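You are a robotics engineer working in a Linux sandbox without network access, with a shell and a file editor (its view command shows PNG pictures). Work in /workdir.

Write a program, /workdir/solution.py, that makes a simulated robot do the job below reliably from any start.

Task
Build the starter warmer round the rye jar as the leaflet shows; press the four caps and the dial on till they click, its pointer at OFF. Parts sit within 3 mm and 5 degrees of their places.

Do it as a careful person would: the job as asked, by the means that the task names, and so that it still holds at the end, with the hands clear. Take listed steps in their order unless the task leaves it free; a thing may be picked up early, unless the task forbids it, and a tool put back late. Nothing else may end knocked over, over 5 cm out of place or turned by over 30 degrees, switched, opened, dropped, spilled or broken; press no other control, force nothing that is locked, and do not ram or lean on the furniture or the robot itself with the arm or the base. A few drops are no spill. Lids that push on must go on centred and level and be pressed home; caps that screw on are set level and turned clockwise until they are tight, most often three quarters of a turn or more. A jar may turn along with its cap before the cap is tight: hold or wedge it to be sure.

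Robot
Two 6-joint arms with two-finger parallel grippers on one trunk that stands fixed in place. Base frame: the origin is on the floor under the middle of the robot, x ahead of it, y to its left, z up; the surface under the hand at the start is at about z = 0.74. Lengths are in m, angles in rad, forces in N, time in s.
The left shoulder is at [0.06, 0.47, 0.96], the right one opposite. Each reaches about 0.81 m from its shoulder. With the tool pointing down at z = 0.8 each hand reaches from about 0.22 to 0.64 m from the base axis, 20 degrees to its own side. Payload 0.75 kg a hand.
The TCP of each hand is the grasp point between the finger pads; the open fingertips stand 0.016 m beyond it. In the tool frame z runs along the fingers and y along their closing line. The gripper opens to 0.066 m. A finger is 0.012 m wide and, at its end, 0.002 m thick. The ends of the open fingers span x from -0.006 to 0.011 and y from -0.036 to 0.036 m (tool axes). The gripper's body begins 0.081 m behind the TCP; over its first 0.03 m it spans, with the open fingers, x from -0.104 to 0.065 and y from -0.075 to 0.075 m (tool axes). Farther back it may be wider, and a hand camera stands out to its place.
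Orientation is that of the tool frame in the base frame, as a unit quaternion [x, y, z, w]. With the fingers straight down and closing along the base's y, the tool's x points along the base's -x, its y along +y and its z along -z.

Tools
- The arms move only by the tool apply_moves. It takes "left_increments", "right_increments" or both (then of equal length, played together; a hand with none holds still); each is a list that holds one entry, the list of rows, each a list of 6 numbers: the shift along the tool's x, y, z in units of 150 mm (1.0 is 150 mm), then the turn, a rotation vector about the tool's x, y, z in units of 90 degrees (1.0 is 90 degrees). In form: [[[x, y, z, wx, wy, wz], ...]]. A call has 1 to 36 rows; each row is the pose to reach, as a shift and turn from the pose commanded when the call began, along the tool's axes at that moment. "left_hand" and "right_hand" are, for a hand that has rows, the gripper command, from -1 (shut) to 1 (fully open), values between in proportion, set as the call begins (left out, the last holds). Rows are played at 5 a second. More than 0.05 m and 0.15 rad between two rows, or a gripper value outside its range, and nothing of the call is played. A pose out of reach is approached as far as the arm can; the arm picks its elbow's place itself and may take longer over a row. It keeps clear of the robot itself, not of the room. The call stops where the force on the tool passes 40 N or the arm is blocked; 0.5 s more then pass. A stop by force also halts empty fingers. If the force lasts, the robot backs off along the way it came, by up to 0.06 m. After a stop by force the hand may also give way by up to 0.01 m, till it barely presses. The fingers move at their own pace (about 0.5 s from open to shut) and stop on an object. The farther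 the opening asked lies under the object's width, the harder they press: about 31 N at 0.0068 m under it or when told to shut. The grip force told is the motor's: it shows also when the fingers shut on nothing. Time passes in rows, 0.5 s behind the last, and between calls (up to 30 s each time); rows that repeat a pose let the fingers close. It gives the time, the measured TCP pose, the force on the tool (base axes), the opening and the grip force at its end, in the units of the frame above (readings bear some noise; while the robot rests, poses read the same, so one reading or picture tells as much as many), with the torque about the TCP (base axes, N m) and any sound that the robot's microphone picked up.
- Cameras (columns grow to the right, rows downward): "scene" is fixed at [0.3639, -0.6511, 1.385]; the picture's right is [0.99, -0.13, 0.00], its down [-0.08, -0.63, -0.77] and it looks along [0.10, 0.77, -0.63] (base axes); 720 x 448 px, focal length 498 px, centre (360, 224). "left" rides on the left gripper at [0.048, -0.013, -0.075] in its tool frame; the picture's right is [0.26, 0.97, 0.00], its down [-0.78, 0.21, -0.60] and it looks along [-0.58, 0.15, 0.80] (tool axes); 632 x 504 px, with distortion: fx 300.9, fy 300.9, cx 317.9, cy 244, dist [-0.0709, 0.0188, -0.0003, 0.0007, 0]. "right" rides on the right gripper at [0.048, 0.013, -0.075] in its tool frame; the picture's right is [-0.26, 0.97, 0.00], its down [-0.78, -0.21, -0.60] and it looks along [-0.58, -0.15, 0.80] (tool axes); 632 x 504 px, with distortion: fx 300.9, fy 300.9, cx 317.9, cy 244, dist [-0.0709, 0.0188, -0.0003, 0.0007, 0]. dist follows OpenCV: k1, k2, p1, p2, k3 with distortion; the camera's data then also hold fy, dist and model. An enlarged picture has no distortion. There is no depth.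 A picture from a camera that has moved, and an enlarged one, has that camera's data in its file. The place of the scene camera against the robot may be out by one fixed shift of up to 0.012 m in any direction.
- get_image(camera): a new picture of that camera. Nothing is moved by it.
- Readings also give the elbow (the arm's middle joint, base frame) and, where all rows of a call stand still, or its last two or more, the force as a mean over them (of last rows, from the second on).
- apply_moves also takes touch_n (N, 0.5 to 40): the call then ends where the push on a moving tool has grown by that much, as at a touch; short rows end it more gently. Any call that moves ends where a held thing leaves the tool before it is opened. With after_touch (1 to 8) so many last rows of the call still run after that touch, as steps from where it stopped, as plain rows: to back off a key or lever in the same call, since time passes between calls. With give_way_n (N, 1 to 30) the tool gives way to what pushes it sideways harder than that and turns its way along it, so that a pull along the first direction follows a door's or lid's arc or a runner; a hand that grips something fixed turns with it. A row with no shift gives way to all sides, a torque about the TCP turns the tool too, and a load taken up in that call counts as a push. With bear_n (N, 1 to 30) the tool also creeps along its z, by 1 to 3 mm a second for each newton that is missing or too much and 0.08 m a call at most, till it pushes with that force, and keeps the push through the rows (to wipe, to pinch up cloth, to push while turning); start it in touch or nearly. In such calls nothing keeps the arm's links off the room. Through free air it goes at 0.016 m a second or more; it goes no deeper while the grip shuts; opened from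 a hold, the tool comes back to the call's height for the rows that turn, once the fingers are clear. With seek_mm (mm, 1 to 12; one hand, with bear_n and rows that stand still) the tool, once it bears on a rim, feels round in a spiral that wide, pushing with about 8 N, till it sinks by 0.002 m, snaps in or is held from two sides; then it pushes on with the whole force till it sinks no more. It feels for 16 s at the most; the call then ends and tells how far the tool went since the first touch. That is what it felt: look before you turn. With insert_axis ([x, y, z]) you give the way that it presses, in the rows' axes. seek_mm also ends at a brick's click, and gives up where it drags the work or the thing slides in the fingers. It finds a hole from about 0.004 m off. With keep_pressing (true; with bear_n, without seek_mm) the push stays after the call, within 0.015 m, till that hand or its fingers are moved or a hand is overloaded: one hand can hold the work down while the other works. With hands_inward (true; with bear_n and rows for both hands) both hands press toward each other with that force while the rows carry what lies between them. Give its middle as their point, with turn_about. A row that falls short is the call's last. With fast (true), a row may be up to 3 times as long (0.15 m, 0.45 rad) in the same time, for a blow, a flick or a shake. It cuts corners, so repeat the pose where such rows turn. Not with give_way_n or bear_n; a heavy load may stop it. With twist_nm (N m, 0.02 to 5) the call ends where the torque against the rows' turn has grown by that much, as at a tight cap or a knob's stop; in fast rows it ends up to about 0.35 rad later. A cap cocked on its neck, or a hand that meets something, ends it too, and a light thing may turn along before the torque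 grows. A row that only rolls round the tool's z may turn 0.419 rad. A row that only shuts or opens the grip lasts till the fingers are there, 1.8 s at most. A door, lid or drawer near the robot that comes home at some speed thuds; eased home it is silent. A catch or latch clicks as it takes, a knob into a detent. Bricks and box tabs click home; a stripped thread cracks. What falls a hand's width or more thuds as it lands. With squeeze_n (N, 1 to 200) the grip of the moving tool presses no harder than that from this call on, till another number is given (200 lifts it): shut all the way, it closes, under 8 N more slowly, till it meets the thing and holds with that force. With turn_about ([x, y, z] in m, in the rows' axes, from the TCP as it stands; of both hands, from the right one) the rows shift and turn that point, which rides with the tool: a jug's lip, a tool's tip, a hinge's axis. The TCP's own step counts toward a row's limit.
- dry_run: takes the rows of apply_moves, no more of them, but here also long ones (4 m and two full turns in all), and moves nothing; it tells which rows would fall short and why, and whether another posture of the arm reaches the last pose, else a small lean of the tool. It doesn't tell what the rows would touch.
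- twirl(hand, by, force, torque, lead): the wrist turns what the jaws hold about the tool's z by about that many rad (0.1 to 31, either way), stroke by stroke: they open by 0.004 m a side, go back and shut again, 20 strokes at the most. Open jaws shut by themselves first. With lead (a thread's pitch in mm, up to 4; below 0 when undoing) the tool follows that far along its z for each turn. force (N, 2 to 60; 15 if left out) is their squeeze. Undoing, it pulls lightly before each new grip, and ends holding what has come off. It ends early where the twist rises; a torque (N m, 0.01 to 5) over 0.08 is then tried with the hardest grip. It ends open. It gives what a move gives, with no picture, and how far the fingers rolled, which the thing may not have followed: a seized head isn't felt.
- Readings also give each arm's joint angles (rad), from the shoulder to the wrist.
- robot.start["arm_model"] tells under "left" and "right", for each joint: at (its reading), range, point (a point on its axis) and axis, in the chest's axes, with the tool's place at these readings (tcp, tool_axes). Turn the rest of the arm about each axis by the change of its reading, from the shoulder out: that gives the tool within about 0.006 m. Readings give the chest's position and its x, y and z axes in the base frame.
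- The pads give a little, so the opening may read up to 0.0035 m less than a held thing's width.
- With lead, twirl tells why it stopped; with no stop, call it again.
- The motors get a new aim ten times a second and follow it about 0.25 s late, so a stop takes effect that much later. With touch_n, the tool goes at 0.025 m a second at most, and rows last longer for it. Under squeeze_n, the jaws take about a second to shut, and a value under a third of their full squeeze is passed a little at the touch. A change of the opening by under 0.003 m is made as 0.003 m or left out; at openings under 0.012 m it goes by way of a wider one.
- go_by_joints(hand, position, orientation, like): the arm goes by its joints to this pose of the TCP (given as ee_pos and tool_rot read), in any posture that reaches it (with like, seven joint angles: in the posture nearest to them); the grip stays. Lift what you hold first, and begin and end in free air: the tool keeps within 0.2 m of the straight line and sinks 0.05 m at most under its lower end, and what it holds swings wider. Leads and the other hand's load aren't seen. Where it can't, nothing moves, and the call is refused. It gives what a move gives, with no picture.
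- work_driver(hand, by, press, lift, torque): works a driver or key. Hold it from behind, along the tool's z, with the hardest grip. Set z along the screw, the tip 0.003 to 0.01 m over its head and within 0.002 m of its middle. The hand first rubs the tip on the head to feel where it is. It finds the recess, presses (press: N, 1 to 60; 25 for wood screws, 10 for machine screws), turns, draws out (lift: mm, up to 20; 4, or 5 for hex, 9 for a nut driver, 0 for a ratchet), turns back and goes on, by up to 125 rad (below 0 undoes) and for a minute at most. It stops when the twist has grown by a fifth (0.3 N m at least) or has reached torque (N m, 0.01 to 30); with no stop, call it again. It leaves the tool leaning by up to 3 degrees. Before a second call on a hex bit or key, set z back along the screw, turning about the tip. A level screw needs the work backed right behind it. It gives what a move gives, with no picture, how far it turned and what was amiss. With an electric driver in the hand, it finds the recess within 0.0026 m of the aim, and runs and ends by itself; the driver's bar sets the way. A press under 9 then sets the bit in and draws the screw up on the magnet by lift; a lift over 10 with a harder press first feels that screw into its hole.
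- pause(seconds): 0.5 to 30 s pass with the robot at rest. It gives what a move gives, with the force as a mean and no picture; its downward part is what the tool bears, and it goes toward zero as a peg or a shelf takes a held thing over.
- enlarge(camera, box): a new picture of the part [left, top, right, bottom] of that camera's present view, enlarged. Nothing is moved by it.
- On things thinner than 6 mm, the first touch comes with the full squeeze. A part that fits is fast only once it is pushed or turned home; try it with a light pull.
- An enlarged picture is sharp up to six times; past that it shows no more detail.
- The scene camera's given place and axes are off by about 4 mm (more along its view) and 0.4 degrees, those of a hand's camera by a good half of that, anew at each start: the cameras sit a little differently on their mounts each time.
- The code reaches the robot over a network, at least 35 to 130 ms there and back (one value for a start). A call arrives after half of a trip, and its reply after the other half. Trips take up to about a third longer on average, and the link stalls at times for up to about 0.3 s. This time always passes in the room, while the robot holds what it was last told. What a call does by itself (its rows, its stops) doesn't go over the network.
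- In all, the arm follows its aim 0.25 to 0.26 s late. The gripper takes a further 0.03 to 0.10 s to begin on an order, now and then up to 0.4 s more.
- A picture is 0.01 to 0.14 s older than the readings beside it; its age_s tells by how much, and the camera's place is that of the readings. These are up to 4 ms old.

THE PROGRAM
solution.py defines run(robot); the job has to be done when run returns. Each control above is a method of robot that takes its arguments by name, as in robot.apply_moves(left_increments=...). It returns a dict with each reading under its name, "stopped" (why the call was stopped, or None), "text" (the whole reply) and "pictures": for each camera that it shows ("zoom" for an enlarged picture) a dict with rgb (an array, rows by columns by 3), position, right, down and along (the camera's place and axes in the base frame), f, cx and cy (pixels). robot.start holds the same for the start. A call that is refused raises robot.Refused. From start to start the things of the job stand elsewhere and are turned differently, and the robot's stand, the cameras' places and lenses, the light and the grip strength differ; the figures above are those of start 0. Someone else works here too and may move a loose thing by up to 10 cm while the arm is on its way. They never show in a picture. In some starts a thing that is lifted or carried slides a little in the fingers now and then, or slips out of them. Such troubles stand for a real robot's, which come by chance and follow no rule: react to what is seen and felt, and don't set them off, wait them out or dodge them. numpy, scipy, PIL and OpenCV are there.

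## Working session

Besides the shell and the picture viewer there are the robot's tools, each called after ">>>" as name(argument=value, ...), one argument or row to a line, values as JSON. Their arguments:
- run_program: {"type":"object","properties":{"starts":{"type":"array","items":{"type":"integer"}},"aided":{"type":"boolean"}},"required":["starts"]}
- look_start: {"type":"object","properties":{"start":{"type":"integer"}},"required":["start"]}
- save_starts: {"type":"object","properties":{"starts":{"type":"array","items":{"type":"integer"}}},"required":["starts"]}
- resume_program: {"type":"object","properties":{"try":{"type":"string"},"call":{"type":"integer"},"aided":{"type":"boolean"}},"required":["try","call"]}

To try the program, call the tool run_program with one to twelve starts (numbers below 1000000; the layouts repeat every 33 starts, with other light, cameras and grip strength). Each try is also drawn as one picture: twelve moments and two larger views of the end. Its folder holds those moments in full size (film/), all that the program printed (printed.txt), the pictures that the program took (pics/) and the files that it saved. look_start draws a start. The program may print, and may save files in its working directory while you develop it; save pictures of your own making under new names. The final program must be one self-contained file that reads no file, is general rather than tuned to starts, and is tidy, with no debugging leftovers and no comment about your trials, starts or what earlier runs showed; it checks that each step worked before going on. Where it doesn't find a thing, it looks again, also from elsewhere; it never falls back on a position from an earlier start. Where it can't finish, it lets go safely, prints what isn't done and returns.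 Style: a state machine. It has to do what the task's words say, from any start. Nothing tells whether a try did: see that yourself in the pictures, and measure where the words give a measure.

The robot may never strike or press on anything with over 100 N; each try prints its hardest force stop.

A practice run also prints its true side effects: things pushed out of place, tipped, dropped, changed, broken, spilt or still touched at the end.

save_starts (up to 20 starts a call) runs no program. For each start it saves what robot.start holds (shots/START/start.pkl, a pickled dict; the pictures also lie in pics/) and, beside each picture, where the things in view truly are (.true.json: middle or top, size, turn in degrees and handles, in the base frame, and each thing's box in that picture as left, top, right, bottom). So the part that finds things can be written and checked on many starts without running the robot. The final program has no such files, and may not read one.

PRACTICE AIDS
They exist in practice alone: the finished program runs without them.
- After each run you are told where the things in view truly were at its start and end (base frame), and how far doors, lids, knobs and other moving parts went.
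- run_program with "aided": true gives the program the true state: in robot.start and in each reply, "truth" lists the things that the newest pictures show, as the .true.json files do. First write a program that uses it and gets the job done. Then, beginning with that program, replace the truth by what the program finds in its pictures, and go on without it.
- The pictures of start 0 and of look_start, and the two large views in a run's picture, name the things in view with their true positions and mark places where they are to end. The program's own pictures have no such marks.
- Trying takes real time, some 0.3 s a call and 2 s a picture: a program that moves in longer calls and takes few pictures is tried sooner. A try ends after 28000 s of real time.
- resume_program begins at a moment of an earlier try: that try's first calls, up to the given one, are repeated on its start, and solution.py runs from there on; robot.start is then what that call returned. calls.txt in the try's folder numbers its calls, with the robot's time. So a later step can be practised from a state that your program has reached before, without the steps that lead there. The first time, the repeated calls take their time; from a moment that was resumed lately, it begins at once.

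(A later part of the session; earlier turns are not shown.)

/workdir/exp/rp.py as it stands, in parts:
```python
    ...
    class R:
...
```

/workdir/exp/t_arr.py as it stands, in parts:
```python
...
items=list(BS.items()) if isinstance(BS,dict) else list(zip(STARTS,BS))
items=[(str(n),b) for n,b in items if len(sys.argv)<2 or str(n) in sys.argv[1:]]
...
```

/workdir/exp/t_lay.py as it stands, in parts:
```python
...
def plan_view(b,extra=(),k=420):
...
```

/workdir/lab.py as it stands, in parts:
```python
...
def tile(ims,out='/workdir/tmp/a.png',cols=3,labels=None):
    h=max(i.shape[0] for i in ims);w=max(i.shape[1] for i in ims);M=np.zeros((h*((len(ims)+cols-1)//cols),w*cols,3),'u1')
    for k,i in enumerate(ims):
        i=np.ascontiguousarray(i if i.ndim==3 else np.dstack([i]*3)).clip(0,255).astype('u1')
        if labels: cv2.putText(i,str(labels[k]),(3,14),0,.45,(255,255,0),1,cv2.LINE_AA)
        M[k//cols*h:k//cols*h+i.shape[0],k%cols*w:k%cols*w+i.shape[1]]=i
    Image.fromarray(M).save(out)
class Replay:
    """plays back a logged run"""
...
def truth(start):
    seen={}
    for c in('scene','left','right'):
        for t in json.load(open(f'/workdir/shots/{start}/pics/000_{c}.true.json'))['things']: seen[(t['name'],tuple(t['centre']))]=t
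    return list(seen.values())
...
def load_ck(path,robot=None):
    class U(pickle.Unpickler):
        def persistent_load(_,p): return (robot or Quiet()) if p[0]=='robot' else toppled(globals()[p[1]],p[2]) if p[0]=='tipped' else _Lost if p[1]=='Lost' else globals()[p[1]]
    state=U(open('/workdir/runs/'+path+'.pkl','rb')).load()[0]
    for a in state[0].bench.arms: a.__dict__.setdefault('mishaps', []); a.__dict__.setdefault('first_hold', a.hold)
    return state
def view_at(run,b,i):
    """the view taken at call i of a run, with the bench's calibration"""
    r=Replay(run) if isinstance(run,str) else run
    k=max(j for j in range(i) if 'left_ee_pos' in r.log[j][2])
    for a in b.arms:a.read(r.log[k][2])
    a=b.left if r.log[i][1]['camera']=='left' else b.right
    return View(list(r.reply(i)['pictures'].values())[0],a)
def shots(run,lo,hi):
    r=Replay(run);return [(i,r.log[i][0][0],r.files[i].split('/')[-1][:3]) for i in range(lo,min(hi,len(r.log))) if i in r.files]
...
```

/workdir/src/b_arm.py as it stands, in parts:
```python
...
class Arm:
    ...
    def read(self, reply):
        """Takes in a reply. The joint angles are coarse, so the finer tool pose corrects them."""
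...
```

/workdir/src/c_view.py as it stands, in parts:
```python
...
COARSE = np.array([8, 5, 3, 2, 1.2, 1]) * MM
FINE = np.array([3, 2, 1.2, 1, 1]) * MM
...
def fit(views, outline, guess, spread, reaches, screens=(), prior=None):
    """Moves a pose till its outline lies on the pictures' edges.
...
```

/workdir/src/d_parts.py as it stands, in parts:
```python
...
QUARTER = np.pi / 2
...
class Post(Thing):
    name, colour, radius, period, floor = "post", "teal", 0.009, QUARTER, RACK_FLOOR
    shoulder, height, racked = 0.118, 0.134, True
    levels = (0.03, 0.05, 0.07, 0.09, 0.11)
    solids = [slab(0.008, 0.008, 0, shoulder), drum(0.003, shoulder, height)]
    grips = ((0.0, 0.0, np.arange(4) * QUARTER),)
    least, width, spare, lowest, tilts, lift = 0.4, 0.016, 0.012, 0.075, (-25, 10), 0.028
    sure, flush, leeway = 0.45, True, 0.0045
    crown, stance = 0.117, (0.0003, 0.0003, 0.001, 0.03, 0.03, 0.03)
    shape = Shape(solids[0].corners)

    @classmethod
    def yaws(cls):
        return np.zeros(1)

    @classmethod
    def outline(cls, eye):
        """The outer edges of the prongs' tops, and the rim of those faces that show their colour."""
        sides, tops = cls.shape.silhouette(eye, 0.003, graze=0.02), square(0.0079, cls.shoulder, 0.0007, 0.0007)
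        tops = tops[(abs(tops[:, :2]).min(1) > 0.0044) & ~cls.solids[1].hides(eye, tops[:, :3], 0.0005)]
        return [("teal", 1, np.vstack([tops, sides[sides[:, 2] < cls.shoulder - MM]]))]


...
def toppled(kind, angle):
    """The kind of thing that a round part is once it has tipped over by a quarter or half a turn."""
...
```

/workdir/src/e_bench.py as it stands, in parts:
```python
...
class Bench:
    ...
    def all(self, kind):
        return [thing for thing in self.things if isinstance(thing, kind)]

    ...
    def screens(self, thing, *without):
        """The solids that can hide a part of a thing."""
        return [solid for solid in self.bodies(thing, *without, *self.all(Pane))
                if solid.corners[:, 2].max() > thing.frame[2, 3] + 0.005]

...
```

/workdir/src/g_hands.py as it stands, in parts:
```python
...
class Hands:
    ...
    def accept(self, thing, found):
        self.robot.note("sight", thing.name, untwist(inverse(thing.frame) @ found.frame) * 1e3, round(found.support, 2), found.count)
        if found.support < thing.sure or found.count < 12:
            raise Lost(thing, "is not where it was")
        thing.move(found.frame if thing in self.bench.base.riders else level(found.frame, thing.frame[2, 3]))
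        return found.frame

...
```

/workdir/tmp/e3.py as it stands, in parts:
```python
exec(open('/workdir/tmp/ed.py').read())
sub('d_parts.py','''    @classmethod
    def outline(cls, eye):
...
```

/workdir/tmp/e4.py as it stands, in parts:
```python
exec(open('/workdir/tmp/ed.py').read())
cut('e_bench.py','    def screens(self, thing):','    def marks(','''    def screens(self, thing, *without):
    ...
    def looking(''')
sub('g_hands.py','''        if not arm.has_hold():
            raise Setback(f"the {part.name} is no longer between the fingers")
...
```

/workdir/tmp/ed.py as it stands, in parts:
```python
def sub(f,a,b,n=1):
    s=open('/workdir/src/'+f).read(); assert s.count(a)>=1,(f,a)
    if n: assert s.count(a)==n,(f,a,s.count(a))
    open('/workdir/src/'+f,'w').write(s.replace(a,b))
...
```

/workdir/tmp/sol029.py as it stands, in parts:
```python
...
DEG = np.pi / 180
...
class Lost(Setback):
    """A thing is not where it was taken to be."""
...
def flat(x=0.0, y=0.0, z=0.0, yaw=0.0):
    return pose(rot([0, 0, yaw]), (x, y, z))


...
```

View /workdir/tmp/a.png

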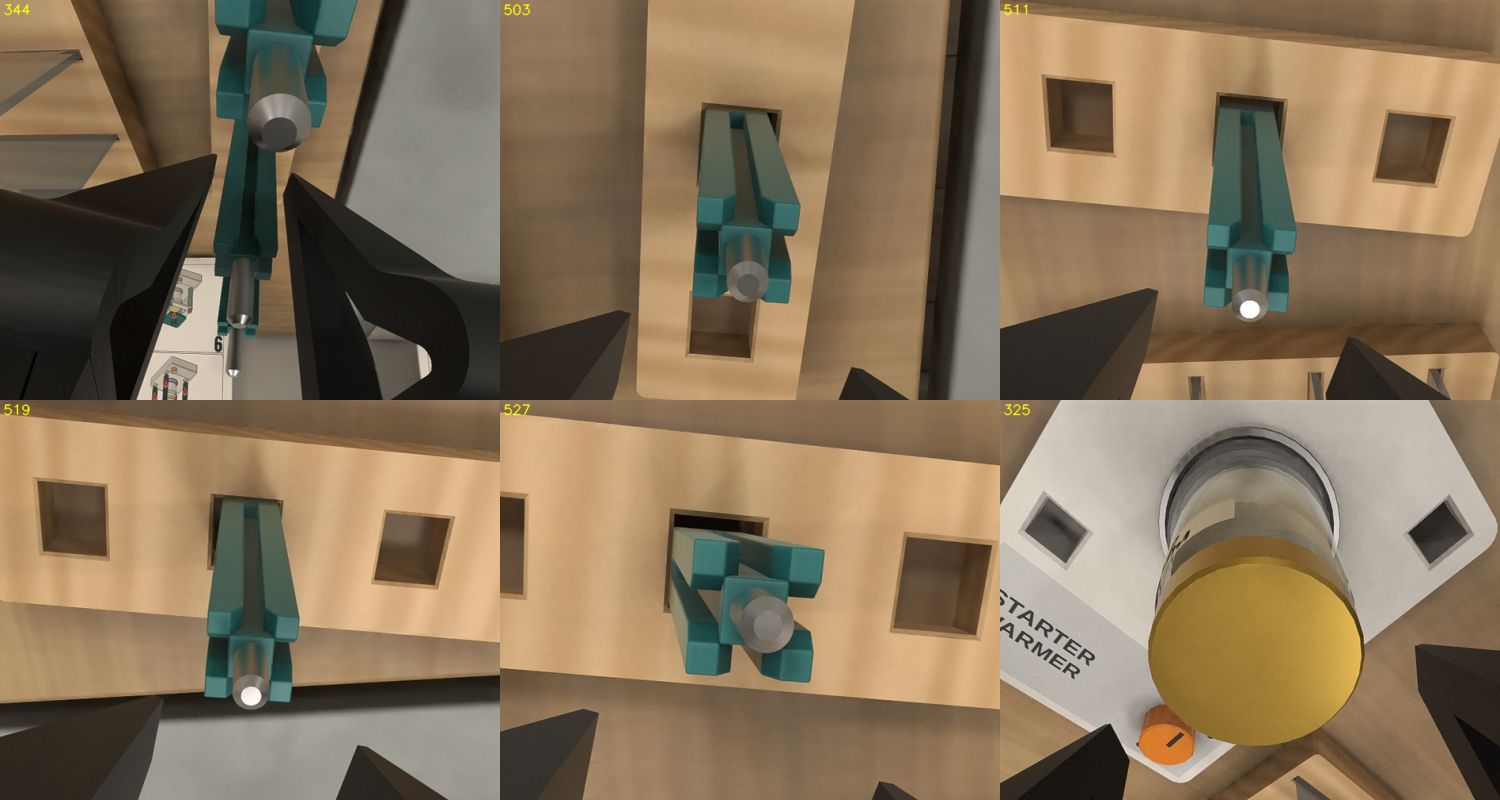

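```bash
cd /workdir; for s in 66 69 71 73; do echo == $s; grep -n -B7 -A4 "^Setback" runs/035_start$s/trace.txt | cut -c1-190 ; done
```

```text
== 66
266-   sight cap [-0.2 -0.1 -1.3 -0.1  0.7 -0.7] 0.92 55
267-   grip [-0.2 -0.3 -0.4  0.8 -1.9 -1.1] 17.0
268-   hold [-0.1 -0.1 -0.1  0.  -0.1 -0.1] 0.92 12
269-   base [-1.7 -0.5  0.5 -0.  -0.5  0.9] 0.75 36 1
270-   glide 0.5,-0.1,10/1 0.3,0.3,8/2 0.2,-0.4,6/2 0.2,-0.2,5/3 -0.2,0.3,1/1 -0.5,0.2,-0/1
271-   hold [ 0.  -0.  -0.1 -0.   0.2 -0. ] 1.0 13
272-   base unseen 0.32 51
273:Setback: the base is not where it was.
274-@885 909s recover
275-   hold [-0.  -0.  -0.   0.1  0.  -0.1] 1.0 13
276-@907 934s arrange
277-@907 934s choose
== 69
66-   grip [-0.8  0.2  0.4 -3.8 -6.2  0.7] 9.700000000000001
67-   drag [  6.3   6.5   0.    0.    0.  -11.2] 0.95 [ 9.9 -4.8 -2. ] 9.700000000000001
68-   drag [13.4 12.9  0.   0.   0.   2.5] 0.95 [8.9 3.3 1.1] 9.700000000000001
69-@322 414s arrange
70-@339 461s choose
71-pick dial left tilt 10 cost 1.3 [0.29  0.187] -> [ 0.39  -0.027] -48
72-   sight dial [ 0.   0.1 -0.  -0.  -0.  -0.8] 0.0 0
73:Setback: the dial is not where it was.
74-@342 474s recover
75:Setback: the dial does not show from close by.
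76-@356 497s recover
77:Setback: the dial does not show from close by.
78-@368 520s recover
79-   inspect dial 0.63 121 False [-16.2 -16.6 -15.5] [364.5 199.3] 140.4
80-@380 543s arrange
81-@380 543s choose
--
357-@1310 1491s choose
358-pick lid right tilt 25 cost 3.1 [ 0.684 -0.263] -> [0.347 0.063] 36
359-   sight lid [0.3 0.  0.8 5.  0.3 0. ] 0.93 94
360-   glide -2.8,-0.1,12/2 0.1,1.7,12/0 0.2,1.8,10/2 -0.1,0.5,9/1 -1.0,0.2,7/1 -0.4,0.5,7/2 -0.4,0.3,6/2 -0.0,-0.3,5/1 -0.0,-0.4,5/2 -0.3,-0.4,2/2 0.5,-0.4,3/1 0.3,-0.5,0/1
361-   sight lid [-0.5 -0.   0.6  4.5 -0.6  0.9] 0.95 74
362-   grip [ -0.6  -0.1   0.   -1.4 -25.9   4.2] 20.7
363-   [1330 1514.0s] stopped in row 4 (right hand): the held thing left the tool; the commanded pose is now the measured one
364:Setback: the right arm was stopped: stopped in row 4 (right hand): the held thing left the tool; the commanded pose is now the measured one.
365-@1330 1514s recover
366-@1338 1522s arrange
367-@1338 1522s choose
368-pick lid right tilt 25 cost 3.0 [ 0.681 -0.265] -> [0.347 0.063] 38
== 71
44-   drag [-0.7 22.3  0.   0.   0.   1.8] 0.83 [5.4 8.8 4.3] 9.6
45-   drag [ 1.7 25.1  0.   0.   0.  13.8] 0.81 [4.6 8.8 1.5] 9.6
46-   drag [ 5.2 26.5  0.   0.   0.  12.9] 0.86 [7.7 8.2 9.1] 9.6
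47-   drag [ 7.5 26.3  0.   0.   0.  25.1] 0.85 [ 3.8 11.7  6.4] 9.6
48-@218 293s arrange
49-drag base left tilt -5 [0.47  0.046] -> [0.386 0.073] 42
50-   sight base [ 0.2  1.5  0.4 -0.   0.1 11.2] 0.06 4
51:Setback: the base is not where it was.
52-@220 299s recover
53-@224 305s arrange
54-pick top frame right tilt -0 cost 0.3 [ 0.535 -0.198] -> [ 0.528 -0.264] -45
55-   sight top frame [ 0.1 -0.1 -1.6 -1.9 -1.9  2.9] 0.67 85
== 73
13-   glide -1.0,0.2,10/1 -0.7,0.1,9/1 0.4,0.1,8/2 0.5,0.0,8/2 0.7,0.1,7/2 0.4,0.4,6/2 0.2,0.6,5/2 0.1,0.4,5/2 -0.2,0.1,3/2 -0.3,0.1,2/2 -0.9,0.2,-1/1
14-   sight pane rack [-0.1  0.8 -2.3 -1.   0.2 -0. ] 0.64 80
15-   sight pane [ 0.   0.  -2.3  3.1  0.7  1.1] 0.89 39
16-   grip [ 0.3 -0.1  1.7  1.4  1.3  0.2] 1.7
17-@125 199s arrange
18-pick dial left tilt 35 cost 5.6 [0.685 0.157] -> [0.316 0.276] -75
19-   sight dial [ -0.6  -1.   -0.    0.5  -0.7 -55.7] 0.98 94
20:Setback: the left arm cannot reach [0.683 0.16  0.762].
21-@140 215s recover
22-@142 218s arrange
23-pick dial left tilt 35 cost 6.2 [0.685 0.158] -> [0.316 0.276] -90
24-   glide -2.6,5.4,11/2 0.7,3.2,14/1 -0.9,0.9,11/2 -0.8,0.3,9/2 -0.9,0.0,9/3 -0.3,-0.1,9/2 -0.3,-0.3,9/3 0.6,-0.4,7/1 0.7,0.1,6/1 0.1,-0.5,5/1 -0.3,-0.5,3/1
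--
64-   drag [-14.8  11.7   0.    0.    0.   -8.8] 0.86 [16.2 -4.1  0.2] 9.6
65-   drag [-17.6  16.2   0.    0.    0.   13.1] 0.86 [14.9  1.1  1.3] 9.6
66-@326 422s arrange
67-drag base right tilt 15 [0.418 0.022] -> [0.394 0.053] 5
68-   sight base [ 3.8 -1.3 -0.1 -0.3 -1.1  3.4] 1.0 36
69-   glide -2.2,0.2,10/0 -1.2,-1.3,10/0 -0.4,-1.4,10/0 0.5,0.2,10/-0 0.5,0.4,10/1 0.6,0.5,10/1 -0.2,-1.5,9/0 -0.2,-1.3,9/1 -0.3,-0.7,9/1 0.0,-0.2,9/2 0.5,0.5,10/2 0.7,1.0,10/2 0.7,0.6,9/2 0
70-   sight base [ 0.1  0.3 -0.5 -0.2 -0.5 -2.8] 0.69 11
71:Setback: the base is not where it was.
72-@354 453s recover
73-@359 463s arrange
74-drag base left tilt -0 [0.417 0.019] -> [0.402 0.057] 2
75-   sight base [-0.3  0.3 -0.2 -0.  -0.2  0.3] 0.91 51
--
79-   drag [4.5 0.6 0.  0.  0.  3.8] 0.9 [  7.1 -10.8  -4.5] 9.6
80-   drag [ 5.7  0.1  0.   0.   0.  -0.8] 0.97 [  5.6 -10.9  -5.7] 9.6
81-@382 491s arrange
82-drag base right tilt 20 [0.402 0.052] -> [0.394 0.058] -0
83-   sight base [ 0.5 -0.5 -0.4 -0.5 -0.9 -1.4] 1.0 39
84-   glide -3.4,-0.5,10/2 -3.0,-2.2,8/1 -1.2,-1.9,8/0 -0.0,-0.5,8/2 0.0,-0.6,7/1 0.1,-0.7,7/2 0.0,-0.2,6/2 0.2,-0.1,5/1 0.3,-0.4,5/2 0.5,0.5,3/2 0.8,0.7,2/2 1.2,1.2,1/3 0.6,1.4,1/1 -0.5,0.0
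85-   sight base [-0.   0.   0.  -0.   0.  12.5] 0.5 7
86:Setback: the base is not where it was.
87-@402 515s recover
88-@407 526s arrange
89-drag base right tilt 20 [0.4   0.051] -> [0.394 0.058] 2
90-   sight base [ 0.3  0.6 -0.2  0.2  0.9  0.1] 1.0 39
--
133-   [560 719.0s] heard: snap
134-   bear 15 [ 4.4 -7.4 17.2] [ 0.3  0.4 -0.9]
135-   base [-0.2 -0.1  0.  -1.9  0.5  1. ] 0.92 69 4
136-   check [-0.2  0.4  0.9  3.2  0.   6.7] 0.9 85
137-@564 722s choose
138-pick heat plate left tilt -0 cost 0.2 [0.364 0.344] -> [0.401 0.052] -18
139-   sight heat plate [-0.  -0.2 -0.5 -0.2  0.  -0. ] 0.03 2
140:Setback: the heat plate is not where it was.
141-@566 727s recover
142-@574 737s arrange
143-@574 737s choose
144-pick heat plate left tilt -10 cost 4.2 [0.415 0.328] -> [0.401 0.052] -168
```

```bash
cd /workdir; cat > tmp/v9.py <<'E'
exec(open('/workdir/lab.py').read())
ims=[];L=[];R={}
for a in sys.argv[1:]:
    run,i=a.split(':');r=R.setdefault(run,None) or Replay(run);R[run]=r
    i=max(k for k in r.files if k<=int(i))
    ims.append(cv2.resize(np.array(Image.open(r.files[i]).convert('RGB')),(440,352),interpolation=cv2.INTER_AREA));L.append(run[-7:]+':%d'%i)
tile(ims,cols=4,labels=L)
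E
python3 - <<'E'
exec(open('/workdir/lab.py').read())
print(shots('035_start69',340,382))
E
python3 tmp/v9.py 035_start66:885 035_start71:220 035_start73:354 035_start73:402 035_start69:342 035_start69:348 035_start69:352 035_start69:354 035_start69:356 035_start69:366 035_start69:368 035_start69:380
```

```text
[(342, 'e', '381'), (346, 'g', '385'), (348, 'g', '387'), (350, 'g', '389'), (352, 'e', '391'), (354, 'e', '393'), (356, 'e', '396'), (358, 'g', '398'), (360, 'g', '400'), (362, 'g', '402'), (364, 'e', '404'), (366, 'e', '406'), (368, 'e', '408'), (370, 'g', '411'), (372, 'g', '413'), (374, 'g', '415'), (376, 'e', '417'), (378, 'e', '419'), (380, 'e', '421')]
```

View /workdir/tmp/a.png

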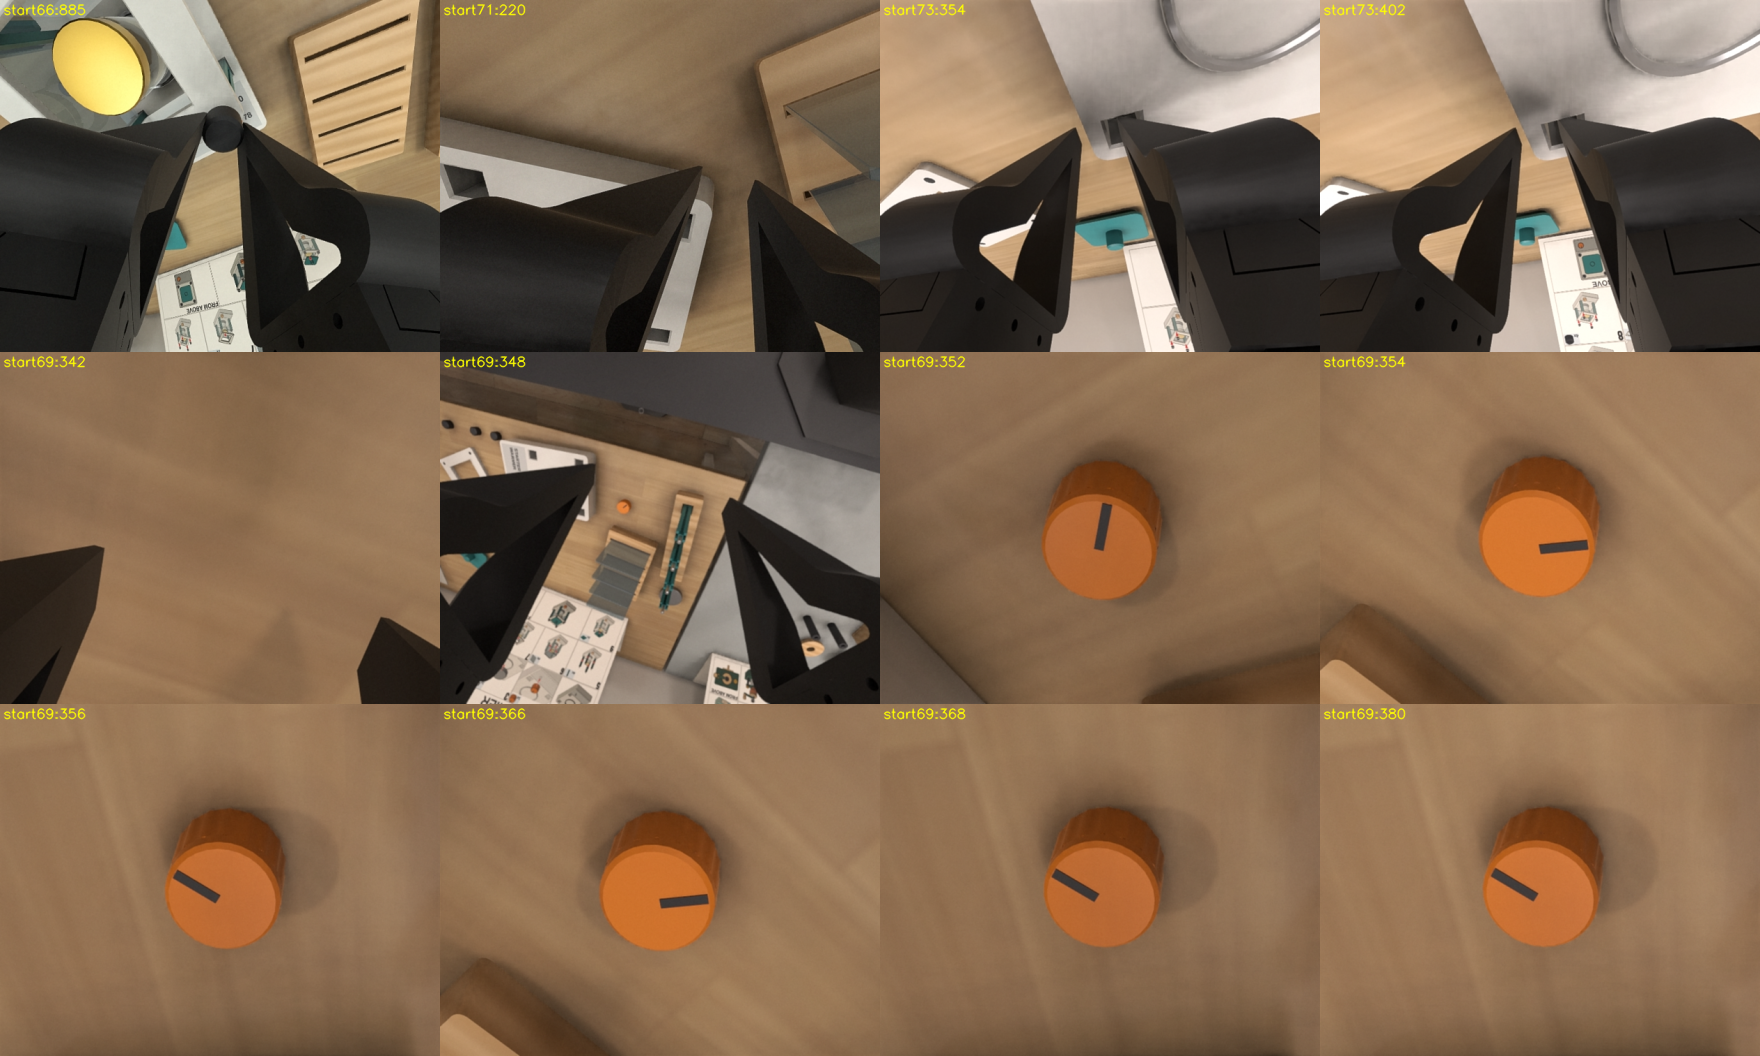

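```bash
cd /workdir; ls runs/035_start69/ck_3*; cat > tmp/i1.py <<'E'
exec(open('/workdir/lab.py').read())
run='035_start69';r=Replay(run)
job,_=load_ck(run+'/ck_356');b=job.bench
part=b.all(Dial)[0];print(part.frame[:3,3])
for ids in ((352,354,356),(364,366,368),(376,378,380)):
    views=[view_at(r,b,i) for i in ids]
    spread=[0.006, 0.006, 0.002, 0.001, 0.001, 0.2]
    for shape,yaw in [(toppled(Dial,0.0),0)]+[(toppled(Dial,QUARTER),y) for y in np.arange(0,np.pi,40*DEG)]:
        f=fit(views,shape.outline,part.frame@flat(yaw=yaw),spread,COARSE,b.screens(part))
        s=[fit([v],shape.outline,f.frame,spread,FINE,b.screens(part)) for v in views]
        print(shape.tip,round(f.support,2),f.count,f.frame[:3,3]*1e3,[round(x.support,2) for x in s],[(x.frame[:3,3]*1e3).round(1) for x in s] if not shape.tip else '')
E
python3 tmp/i1.py
```

```text
runs/035_start69/ck_322.pkl
runs/035_start69/ck_339.pkl
runs/035_start69/ck_342.pkl
runs/035_start69/ck_356.pkl
runs/035_start69/ck_368.pkl
runs/035_start69/ck_380.pkl
[0.364 0.2   0.74 ]
0.0 0.0 0 [364.503 199.202 738.558] [0.98, 0.95, 0.95] [array([363.9, 199.8, 740.2]), array([364.1, 198.9, 739.2]), array([364.7, 199.7, 739.2])]
1.5707963267948966 0.25 49 [363.844 199.724 734.287] [0.38, 0.21, 0.27] 
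1.5707963267948966 0.23 46 [364.269 198.89  733.263] [0.26, 0.42, 0.23] 
1.5707963267948966 0.25 50 [363.32  198.989 734.586] [0.24, 0.42, 0.32] 
1.5707963267948966 0.27 53 [364.526 198.537 734.62 ] [0.24, 0.3, 0.5] 
1.5707963267948966 0.22 44 [363.872 199.253 736.167] [0.52, 0.11, 0.21] 
0.0 0.1 20 [364.486 199.241 738.641] [0.66, 0.94, 0.98] [array([364.6, 199.3, 738.6]), array([364.2, 198.9, 739.2]), array([364.5, 199.8, 739.3])]
1.5707963267948966 0.24 47 [363.796 199.672 734.496] [0.38, 0.24, 0.26] 
1.5707963267948966 0.2 40 [364.056 199.051 733.528] [0.27, 0.39, 0.23] 
1.5707963267948966 0.25 49 [363.708 199.091 734.462] [0.26, 0.41, 0.35] 
1.5707963267948966 0.27 54 [364.202 198.711 734.66 ] [0.21, 0.27, 0.5] 
1.5707963267948966 0.21 41 [363.808 199.318 736.468] [0.48, 0.11, 0.21] 
0.0 0.65 124 [364.484 199.31  738.594] [0.94, 0.94, 0.92] [array([363.8, 199.7, 740.2]), array([364.2, 199. , 739.1]), array([364.5, 200.1, 739.5])]
1.5707963267948966 0.26 51 [363.687 199.804 734.58 ] [0.39, 0.21, 0.23] 
1.5707963267948966 0.2 40 [364.009 199.461 733.73 ] [0.3, 0.47, 0.24] 
1.5707963267948966 0.25 50 [363.122 199.004 735.108] [0.26, 0.39, 0.33] 
1.5707963267948966 0.31 61 [364.266 198.837 734.58 ] [0.24, 0.29, 0.52] 
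1.5707963267948966 0.21 41 [363.741 199.166 736.21 ] [0.48, 0.12, 0.21] 
```

```bash
cd /workdir; for s in 72 74 76; do echo == $s; grep -n -B12 -A2 "^Setback" runs/035_start$s/trace.txt | cut -c1-170 ; done
```

```text
== 72
271-   glide 1.5,-0.7,6/2 1.0,-0.8,5/1 0.8,-0.7,3/2 -0.1,0.5,1/1 -0.6,0.7,0/2
272-   hold [-0.6 -0.3 -6.  13.5 13.6 -4.9] 0.48 32
273-   base [ 0.1  0.2 -0.7  1.2  3.5 -0.4] 0.44 161 4
274-   glide 1.2,-1.5,112/2 1.5,-1.7,111/3 1.2,-1.5,109/2 1.1,-0.5,107/2 0.6,0.4,104/3 0.5,0.6,101/1 -0.1,1.5,100/-1 0.2,1.2,100/1 0.3,0.9,99/2 0.6,0.4,99/2 0.7,-0.0,98/2
275-   down 26.6 [ 6.9 -2.   9.3]
276-   glide -0.6,1.9,4/-2 0.3,-1.4,6/-0 0.2,-1.6,4/2 0.2,-1.4,3/0 -0.1,-0.9,3/1 -0.4,-0.2,2/1 -0.3,0.2,2/0 -0.2,0.2,2/2 0.8,-0.2,1/3 -0.5,1.3,-2/2
277-   hold [  1.9  -0.   16.3   0.9 -27.3   2. ] 0.78 58
278-   base [ 0.1 -0.1 -0.4  1.6  2.6 -0.8] 0.38 140 4
279-   glide -1.5,3.7,87/1 -0.6,2.5,83/2 -0.8,2.3,80/2 -0.8,1.7,76/2 -0.7,1.7,72/2 -0.9,2.0,68/2 -0.8,2.0,64/2 -0.8,1.9,61/1 -0.7,2.2,56/3 -0.7,2.1,53/2 -0.6,2.0,49/3 -0.
280-   down 0.6 [ 3.  -0.2  8.9]
281-   hold [ -1.8  -0.1 -11.6   7.4   3.    5.7] 0.78 54
282-   in [  4.4   0.2  11.8  -7.9 -39.3  -7. ]
283:Setback: the pane does not go into its place.
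284-@1144 1176s recover
285-   glide 0.7,-0.6,7/-0 1.2,-1.0,6/2 0.9,-1.1,4/2 0.3,-0.4,3/1 -0.3,0.5,2/2 0.2,-0.1,0/3
== 74
65-   glide 1.0,-1.0,7/2 0.7,-0.5,4/1 0.1,0.2,2/2 -0.1,0.3,0/2
66-   hold [ 0.1 -0.4 -0.2 -1.8 -2.7  5.2] 1.0 37
67-   base [ 0.   0.2 -0.4  0.1  0.2 -0.9] 0.95 62 4
68-   [333 489.2s] the left tool went since the first touch: [-0.0008, 0.0001, -0.0081] | stopped in row 1 (left hand): it sank and bears again, or is held from two sides
69-   glide 0.3,0.0,20/1 -0.0,0.2,18/2 0.5,-0.5,16/2 0.4,-0.5,16/1 -0.3,0.4,14/1 -0.8,0.9,12/2 -0.8,0.7,12/2 0.7,-0.3,11/9
70-   seek [ 0.3 -0.3  1.9  3.7 -2.4  0.3]
71-   down 1.9 [0.5 1.  0.3]
72-   bear 10 [ 3.1 -1.7 14.7] [-0.  -0.  -0.7]
73-   [336 493.1s] heard: snap
74-   bear 15 [ 2.3 -1.8 20. ] [-0.2  0.4 -1.6]
75-   base [-0.1 -0.3 -0.4 -0.5 -0.2 -0.3] 0.95 123 4
76-   check [ -0.2  -0.2   1.5   1.6   0.  -64.5] 0.98 92
77:Setback: the dial does not sit right.
78-@341 498s recover
79-@341 498s arrange
== 76
107-   sight jar [-0.4  0.8 -0.1 -0.   0.6 -5.8] 0.96 52
108-   glide -1.0,1.0,10/2 -1.3,1.0,9/1 -1.7,1.3,8/1 0.3,-0.8,8/1 0.5,-0.6,8/1 0.4,-0.6,7/1 -0.4,-0.5,7/1 0.1,-0.6,6/1 0.3,-0.9,5/1 0.6,-0.8,5/2 0.3,-0.5,4/1 -0.1,-0.3,3/
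109-   sight jar [ -0.4   0.2  -0.3  -0.5   0.5 -11.9] 0.91 51
110-   grip [  0.5   0.3  -0.3   4.1   2.9 -12.6] 52.900000000000006
111-   hold [ -0.1   0.1   0.1  -0.4 -13.4  -0.6] 0.7 31
112-   base [-0.   0.1 -0.1 -1.1  0.4 -0.6] 0.89 96 4
113-   glide 0.3,-0.2,7/-2 0.4,0.5,6/-1 0.5,-0.6,4/-0 -0.3,0.8,2/1 -0.7,1.0,1/-0 -1.2,1.4,-1/-1
114-   hold [-0.   0.1  0.2 -1.  -9.7 -0.7] 0.66 29
115-   base [ 0.1  0.1 -0.1 -0.9  0.3  0.6] 0.87 91 4
116-   glide -0.5,1.2,4/1 -0.6,1.3,3/-0 -1.0,1.4,2/-1 0.6,0.1,2/-0 0.8,-0.1,2/-0 0.4,-0.3,2/-1 0.3,-0.4,2/-1 0.7,-0.9,1/1 0.1,-0.5,0/-1
117-   base [-0.1 -0.1 -0.4 -1.1  0.3 -0.3] 0.91 107 4
118-   check [ 1.7 -0.9 -0.7  0.7 -0.   0. ] 0.78 42
119:Setback: the jar does not sit right.
120-@495 592s recover
121-@495 592s arrange
--
124-   sight jar [ 0.2 -0.5  0.3 -0.  -1.2 -2.9] 0.74 40
125-   glide -1.0,-0.4,14/1 -0.9,-0.9,12/2 -0.7,0.1,10/1 -0.6,0.1,10/2 -0.2,-0.5,9/2 -0.2,-0.2,7/2 0.0,0.1,6/1 0.5,-0.1,5/2 0.4,0.1,4/2 0.3,0.2,3/2 0.1,0.5,2/2 0.2,0.6,-1
126-   sight jar [ 0.  -0.   0.3 -0.6  0.1  8. ] 0.8 45
127-   grip [ 0.5  0.3  1.1 -3.9 -4.6  3. ] 52.699999999999996
128-   hold [ -0.1  -0.    0.1  -0.3 -14.9   2.2] 0.76 32
129-   base [-0.1  0.1  0.  -0.4  0.1 -0.2] 0.88 80 4
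130-   glide 0.5,0.6,12/1 0.2,0.8,10/-1 0.1,-0.2,8/1 -0.0,-0.1,6/1 -0.2,-0.2,4/1 -0.2,-0.1,2/-1 0.0,-0.0,0/0
131-   hold [-0.   0.   0.2 -1.9 -6.9 -1.8] 0.74 31
132-   base [ 0.  -0.2 -0.  -0.1 -0.1  1.3] 0.9 78 4
133-   glide 0.5,-1.0,6/1 -0.2,0.1,3/-0 -0.4,0.3,2/-0 -0.3,0.2,2/1 -0.2,0.5,1/0 -0.6,0.3,-0/0
134-   base [-0.   0.1  0.1 -1.   0.3 -1.4] 0.86 88 4
135-   check [ 1.2 -1.4 -0.3  1.5 -0.   0. ] 0.74 40
136:Setback: the jar does not sit right.
137-@535 626s recover
138-@537 629s arrange
--
383-   glide -1.3,-0.5,15/0 -1.3,-0.5,15/1 -0.2,-1.3,14/2 0.7,1.1,14/1 0.3,0.8,14/1 0.3,0.8,13/2 0.4,-1.0,13/3 -0.1,-0.7,12/3 -0.6,-0.0,11/1 -0.7,-0.0,10/2 -0.4,-0.3,10/3
384-   down 7.6 [0.6 0.  8. ]
385-   glide 0.6,-0.4,6/1 0.2,-0.6,6/3 0.0,-0.8,4/2 0.3,-0.1,3/1 -0.1,0.3,1/1 -0.2,0.4,-1/2
386-   hold [-0.   0.1 -0.3 -0.3 11.5 -0.1] 1.0 19
387-   base [-0.3  0.6 -2.9 -0.  -0.1  1.1] 0.82 45 1
388-   glide 1.2,0.3,17/2 1.6,-0.5,16/3 0.4,-0.3,14/2 -0.1,0.3,12/3 -0.2,0.5,11/2 -0.2,0.2,10/2 0.2,-0.7,10/4 0.4,-1.1,10/5 0.7,-1.4,10/7 0.7,-1.1,10/10
389-   down 7.8 [-1.3  1.2  9.8]
390-   glide 0.7,0.2,7/2 0.9,-1.1,7/2 0.3,-0.1,5/1 0.4,-0.1,3/2 0.5,-0.2,1/2 -0.1,-0.0,-1/2
391-   hold [-0.   0.1 -0.2 -0.   8.3 -0.1] 1.0 19
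392-   base [-0.3  0.3 -3.1 -0.3  0.1  0.3] 0.8 44 1
393-   glide -0.3,0.2,16/4 -0.2,0.2,14/3 -0.2,0.3,13/2 -0.2,0.3,13/2 -0.1,0.3,11/2 0.1,0.3,11/4 0.3,-0.3,11/4 0.8,-0.5,10/5 0.8,-1.2,10/8
394-   down 8.4 [-0.2 -0.8  8.1]
395:Setback: the cap does not go into its place.
396-@1378 1422s recover
397-   glide 1.3,0.9,5/-0 0.6,1.0,4/2 0.6,0.3,3/2 0.5,0.3,3/1 0.7,-0.5,2/2 -0.2,1.1,-0/2
```

```bash
cd /workdir; cat exp/t_arr.py; python3 - <<'E'
exec(open('/workdir/lab.py').read())
import collections
D=collections.defaultdict(list)
for s in range(20):
    for t in truth(s): D[t['name']].append((s,*np.round(t['centre'][:2],3),t.get('turn_deg',t.get('turn'))))
print(truth(0)[0])
for k,v in D.items():
    a=np.array([x[1:3] for x in v]);print(k,len(v),a.min(0),a.max(0))
E
python3 -m pyflakes --version; python3 -m pycodestyle --version; python3 -m flake8 --version
```

```text
"""offline planner: python3 exp/t_arr.py [starts or run/ck]"""
exec(open('/workdir/exp/t_lay.py').read().split("if __name__")[0])
items=list(BS.items()) if isinstance(BS,dict) else list(zip(STARTS,BS))
items=[(str(n),b) for n,b in items if len(sys.argv)<2 or str(n) in sys.argv[1:]]
for n,b in items:
    for t in b.things: t.riders=[];t.home=t.frame
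    b.all(PostRack)[0].riders=b.all(Post);b.all(PaneRack)[0].riders=b.all(Pane);b.stands=[b.base.frame]
items+=[(a,load_ck(a)[0].bench) for a in sys.argv[1:] if '/' in a]
class Dry(Job):
    def __init__(s,b):
        Bench_=globals()['Bench'];globals()['Bench']=lambda r:b
        Job.__init__(s,s);globals()['Bench']=Bench_;s.out=[];b.calibrate=lambda n:b.stands.append(b.base.frame);s.pic=None
    class Refused(Exception):pass
    def state(s,*a):pass
    def drag(s):
        d=s.plan;s.drags+=1;t=d.thing
        s.out.append('[%s %s t%.0f %.0fmm %.0fdeg]'%(t.name,d.arm.name[0],np.arcsin(-d.hold[2,0])/DEG,apart(d.path[-1],t.frame)*1e3,wrap(yaw_of(d.path[-1])-yaw_of(t.frame))/DEG));t.move(d.path[-1]);return s.arrange
    def pick(s):
        p,b=s.plan,s.bench
        if s.seat and s.pic is None:s.pic=plan_view(b,s.old)
        s.out.append(('%s:%s%.0f' if s.seat else '(%s %s%.0f)')%(type(p.part).__name__[:3],p.arm.name[0],p.cost))
        b.lifted(p.part);p.part.frame=p.target
        if s.seat: s.seat.part,s.seat.done=p.part,True;b.base.riders.append(p.part)
        else: s.asides=getattr(s,'asides',0)+1
        return s.choose if b.base.riders else s.arrange
    def recover(s):return None
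    def finish(s):return None
ims=[];lab=[]
for n,b in items:
    j=Dry(b);j.old=b.base.bodies();t0=time.time();j.run(j.arrange)
    print(n,' '.join(j.out),np.round(reaches(b,b.base.frame[:,3]),3),[round(apart(r.frame,r.home)*1e3) for r in b.all((PostRack,PaneRack))],'%.0fs'%(time.time()-t0),flush=True)
    ims.append(j.pic if j.pic is not None else plan_view(b,j.old));lab.append(n)
tile(ims,cols=3,labels=lab)
{'name': 'warmer base', 'centre': [0.378, 0.064, 0.762], 'size': [0.136, 0.193, 0.044], 'yaw': 93.0, 'tilt': 0, 'foot_top_z': [0.74, 0.784], 'box': [418, -23, 592, 161]}
warmer base 20 [ 0.378 -0.031] [0.604 0.172]
heat plate 20 [0.272 0.016] [0.591 0.353]
rye starter jar 20 [ 0.387 -0.334] [0.668 0.09 ]
corner post 79 [0.284 0.267] [0.669 0.464]
warmer pane 80 [0.394 0.149] [0.665 0.335]
top frame 20 [ 0.383 -0.287] [0.537 0.046]
warmer lid 20 [ 0.425 -0.341] [ 0.684 -0.076]
post cap 61 [ 0.246 -0.342] [0.459 0.161]
python3.13: No module named pyflakes
python3.13: No module named pycodestyle
python3.13: No module named flake8
```

```bash
cd /workdir; cat exp/t_lay.py | head -60; ls runs | sed 's/_start.*//' | uniq -c | tail -14; python3 - <<'E'
exec(open('/workdir/lab.py').read())
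# surveyed layouts from the first arrange checkpoint of recent runs
import os
seen={}
for d in sorted(_g.glob('/workdir/runs/03[0-5]_start*')):
    s=int(d.split('start')[1]);cks=sorted(int(f.split('_')[-1][:-4]) for f in _g.glob(d+'/ck_*.pkl'))
    if cks: seen[s%33]=os.path.basename(d)+'/ck_%d'%cks[0]
print(len(seen),seen)
E
```

```text
exec(open('/workdir/lab.py').read())
class U(pickle.Unpickler):
    def find_class(s,m,n): return globals()[n] if m=='__main__' else super().find_class(m,n)
BS=U(open('/workdir/tmp/benches.pkl','rb')).load()
def plan_view(b,extra=(),k=420):
    im=np.full((int(.66*k),int(1.1*k),3),255,'u1')
    px=lambda p:np.c_[(.56-np.atleast_2d(p)[:,1])*k,(.84-np.atleast_2d(p)[:,0])*k].astype('i4')
    yy,xx=np.mgrid[:im.shape[0],:im.shape[1]]
    P=np.c_[.84-yy.ravel()/k,.56-xx.ravel()/k,np.full(yy.size,TABLE)]
    im[(b.clutter.gap(P)<0).reshape(yy.shape)]=190
    col=dict(Base=(90,90,255),Leaflet=(220,220,150),PaneRack=(200,150,90),PostRack=(200,150,90),Dial=(255,120,0),Plate=(120,120,120),Jar=(220,180,0),Post=(0,120,120),Pane=(0,0,0),Frame=(255,0,255),Cap=(0,0,0),Lid=(0,170,170))
    for t in b.things:
        for s in t.bodies(): cv2.fillConvexPoly(im,cv2.convexHull(px(s.corners)),col[type(t).__name__])
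    cv2.circle(im,tuple(px(b.base.frame[:3,3])[0]),4,(255,255,255),-1)
    for s in extra: cv2.polylines(im,[cv2.convexHull(px(s.corners))],True,(255,0,0))
    for a,r in((b.left,.53),(b.right,.6)): cv2.circle(im,tuple(px(a.shoulder)[0]),int(r*k),(255,0,0) if a is b.left else (0,160,0))
    return im
if __name__=='__main__' and sys.argv[0].endswith('t_lay.py'):
    items=list(BS.items()) if isinstance(BS,dict) else list(zip(STARTS,BS))
    tile([plan_view(b) for n,b in items],cols=3,labels=[n for n,b in items])
      2 022
      1 023
      6 024
      1 025
      6 026
      1 027
      1 028
      6 029
      6 030
     10 031
     12 032
      1 033
      6 034
     12 035
20 {12: '032_start45/ck_61', 13: '034_start79/ck_83', 14: '032_start47/ck_61', 15: '032_start48/ck_61', 16: '034_start49/ck_61', 17: '034_start50/ck_63', 18: '034_start51/ck_61', 19: '035_start85/ck_59', 1: '035_start67/ck_61', 2: '035_start68/ck_63', 4: '035_start70/ck_61', 9: '035_start75/ck_61', 5: '035_start71/ck_63', 6: '035_start72/ck_61', 8: '035_start74/ck_61', 3: '035_start69/ck_61', 7: '035_start73/ck_61', 10: '035_start76/ck_59', 11: '034_start77/ck_61', 0: '035_start66/ck_59'}
```

```bash
cd /workdir; cat > tmp/lays.py <<'E'
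exec(open('/workdir/exp/t_lay.py').read().split("if __name__")[0])
import os
CK={}
for d in sorted(_g.glob('/workdir/runs/03[0-5]_start*')):
    s=int(d.split('start')[1]);cks=sorted(int(f.split('_')[-1][:-4]) for f in _g.glob(d+'/ck_*.pkl'))
    if cks and cks[0]<100: CK[s%33]=os.path.basename(d)+'/ck_%d'%cks[0]
if sys.argv[0].endswith('lays.py'):
    tile([plan_view(load_ck(CK[k])[0].bench,k=330) for k in sorted(CK)],cols=5,labels=sorted(CK))
E
python3 tmp/lays.py
```

```text
(no output)
```

View /workdir/tmp/a.png

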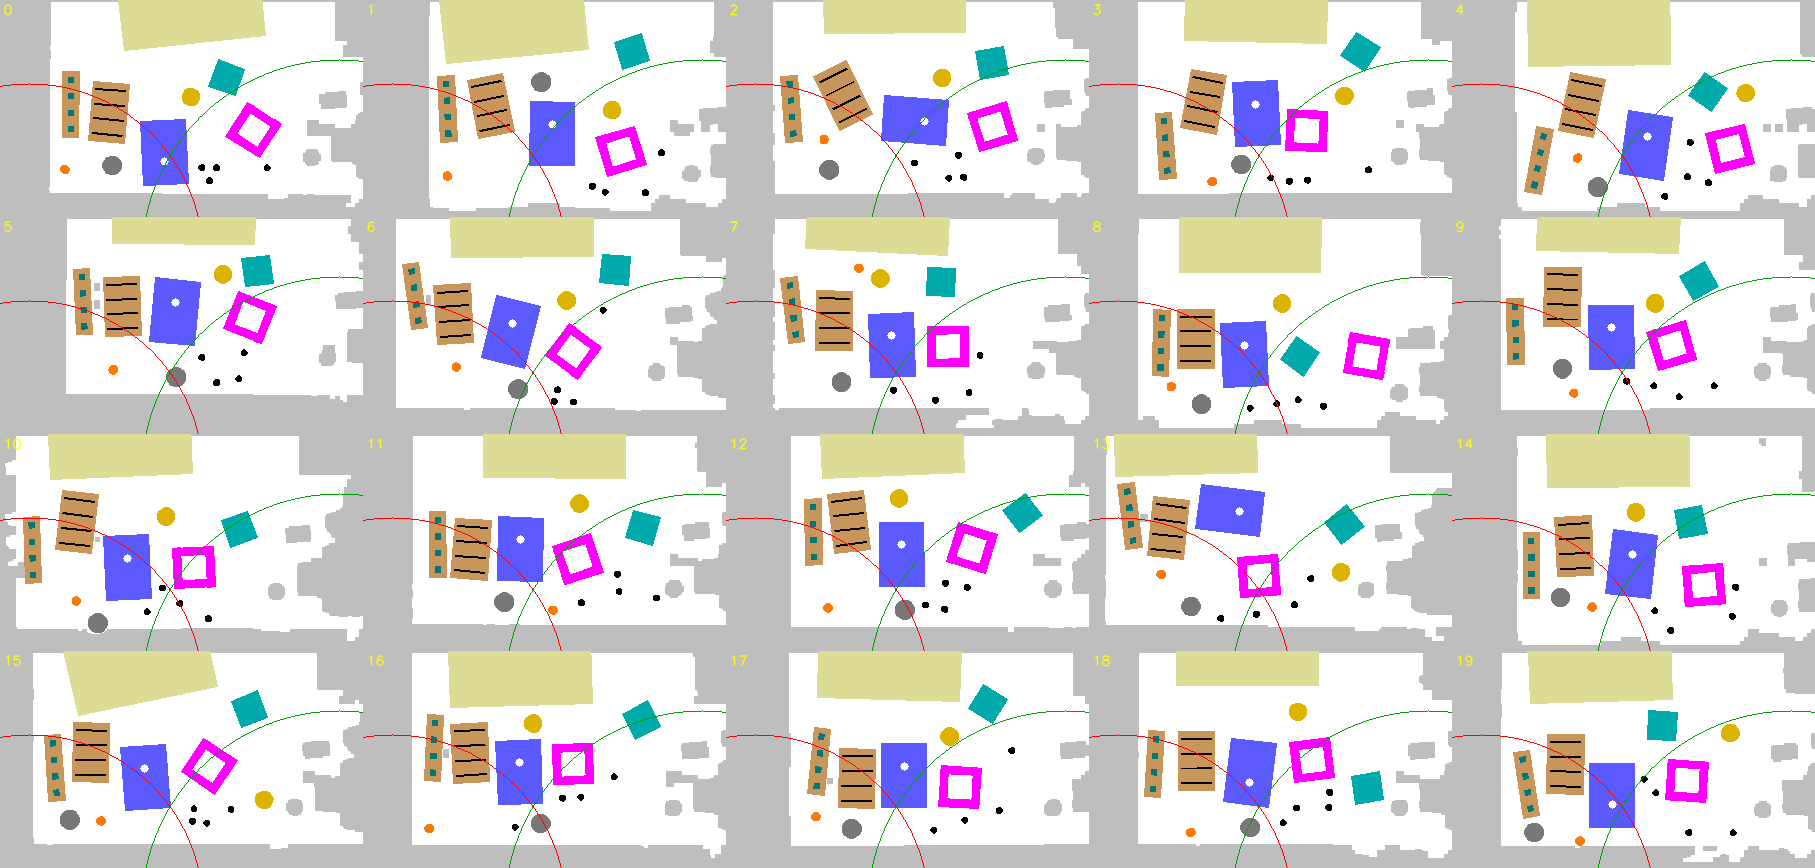

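```bash
cd /workdir; python3 - <<'E'
exec(open('/workdir/tmp/ed.py').read())
sub('d_parts.py',"(0.0003, 0.0003, 0.001, 0.03, 0.03, 0.03)","(0.0003, 0.0003, 0.001, 0.03, 0.03, 0.07)")
sub('g_hands.py','''        if found.support < thing.sure or found.count < 12:
            raise Lost(thing, "is not where it was")
''','''        if found.sought < 20 and found.support > thing.sure:
            return thing.frame
        if found.support < thing.sure:
            raise Lost(thing, "is not where it was")
''')
E
cat tmp/ed.py; grep -h "sight " runs/03[1245]_start*/trace.txt | python3 -c "
import sys,collections,re
D=collections.defaultdict(list)
for l in sys.stdin:
    m=re.match(r'\s+sight (.*?) \[.*\] (\S+) (\d+)',l)
    if m and float(m[2])>0: D[m[1]].append((round(int(m[3])/float(m[2])),float(m[2])))
for k,v in D.items(): print(k,len(v),sorted(v)[:8])
"
```

```text
def sub(f,a,b,n=1):
    s=open('/workdir/src/'+f).read(); assert s.count(a)>=1,(f,a)
    if n: assert s.count(a)==n,(f,a,s.count(a))
    open('/workdir/src/'+f,'w').write(s.replace(a,b))
def cut(f,start,end,new):
    s=open('/workdir/src/'+f).read(); assert s.count(start)==1,(f,start,s.count(start)); i=s.index(start); j=s.index(end,i+1) if end else len(s)
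    open('/workdir/src/'+f,'w').write(s[:i]+new+s[j:])
dial 106 [(90, 0.1), (94, 0.88), (94, 0.9), (94, 0.9), (94, 0.93), (94, 0.93), (94, 0.93), (94, 0.93)]
cap 439 [(48, 1.0), (50, 0.36), (60, 0.58), (60, 0.62), (60, 0.62), (60, 0.63), (60, 0.7), (60, 0.7)]
base 177 [(12, 0.83), (13, 0.62), (14, 0.5), (14, 0.93), (16, 0.69), (17, 0.82), (18, 0.89), (18, 0.89)]
heat plate 127 [(67, 0.03), (72, 0.43), (72, 0.58), (72, 0.71), (72, 0.71), (72, 0.72), (72, 0.74), (72, 0.76)]
jar 120 [(48, 0.96), (54, 0.63), (54, 0.69), (54, 0.69), (54, 0.74), (54, 0.76), (54, 0.76), (54, 0.85)]
post rack 321 [(4, 1.0), (28, 0.86), (28, 1.0), (29, 1.0), (30, 1.0), (31, 0.81), (32, 1.0), (33, 1.0)]
post 322 [(16, 0.5), (16, 0.75), (17, 0.94), (17, 0.94), (20, 0.6), (20, 0.65), (20, 0.95), (21, 0.86)]
pane rack 356 [(57, 0.72), (63, 0.54), (70, 0.63), (73, 0.63), (79, 0.53), (87, 0.62), (88, 0.78), (90, 0.62)]
pane 358 [(38, 1.0), (39, 0.72), (39, 0.92), (41, 0.49), (41, 0.85), (41, 1.0), (41, 1.0), (42, 0.81)]
top frame 117 [(67, 0.42), (74, 0.91), (76, 0.89), (79, 0.91), (80, 0.9), (82, 0.87), (82, 0.9), (82, 0.9)]
lid 80 [(63, 0.97), (66, 0.95), (66, 0.97), (67, 0.94), (67, 1.0), (68, 1.0), (70, 1.0), (71, 0.96)]
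toppled dial 24 [(64, 0.89), (64, 0.94), (64, 0.95), (64, 0.95), (64, 0.97), (64, 0.97), (64, 0.97), (64, 0.98)]
toppled cap 24 [(60, 0.8), (60, 0.83), (60, 0.85), (60, 0.87), (60, 0.87), (60, 0.88), (60, 0.88), (60, 0.9)]
```

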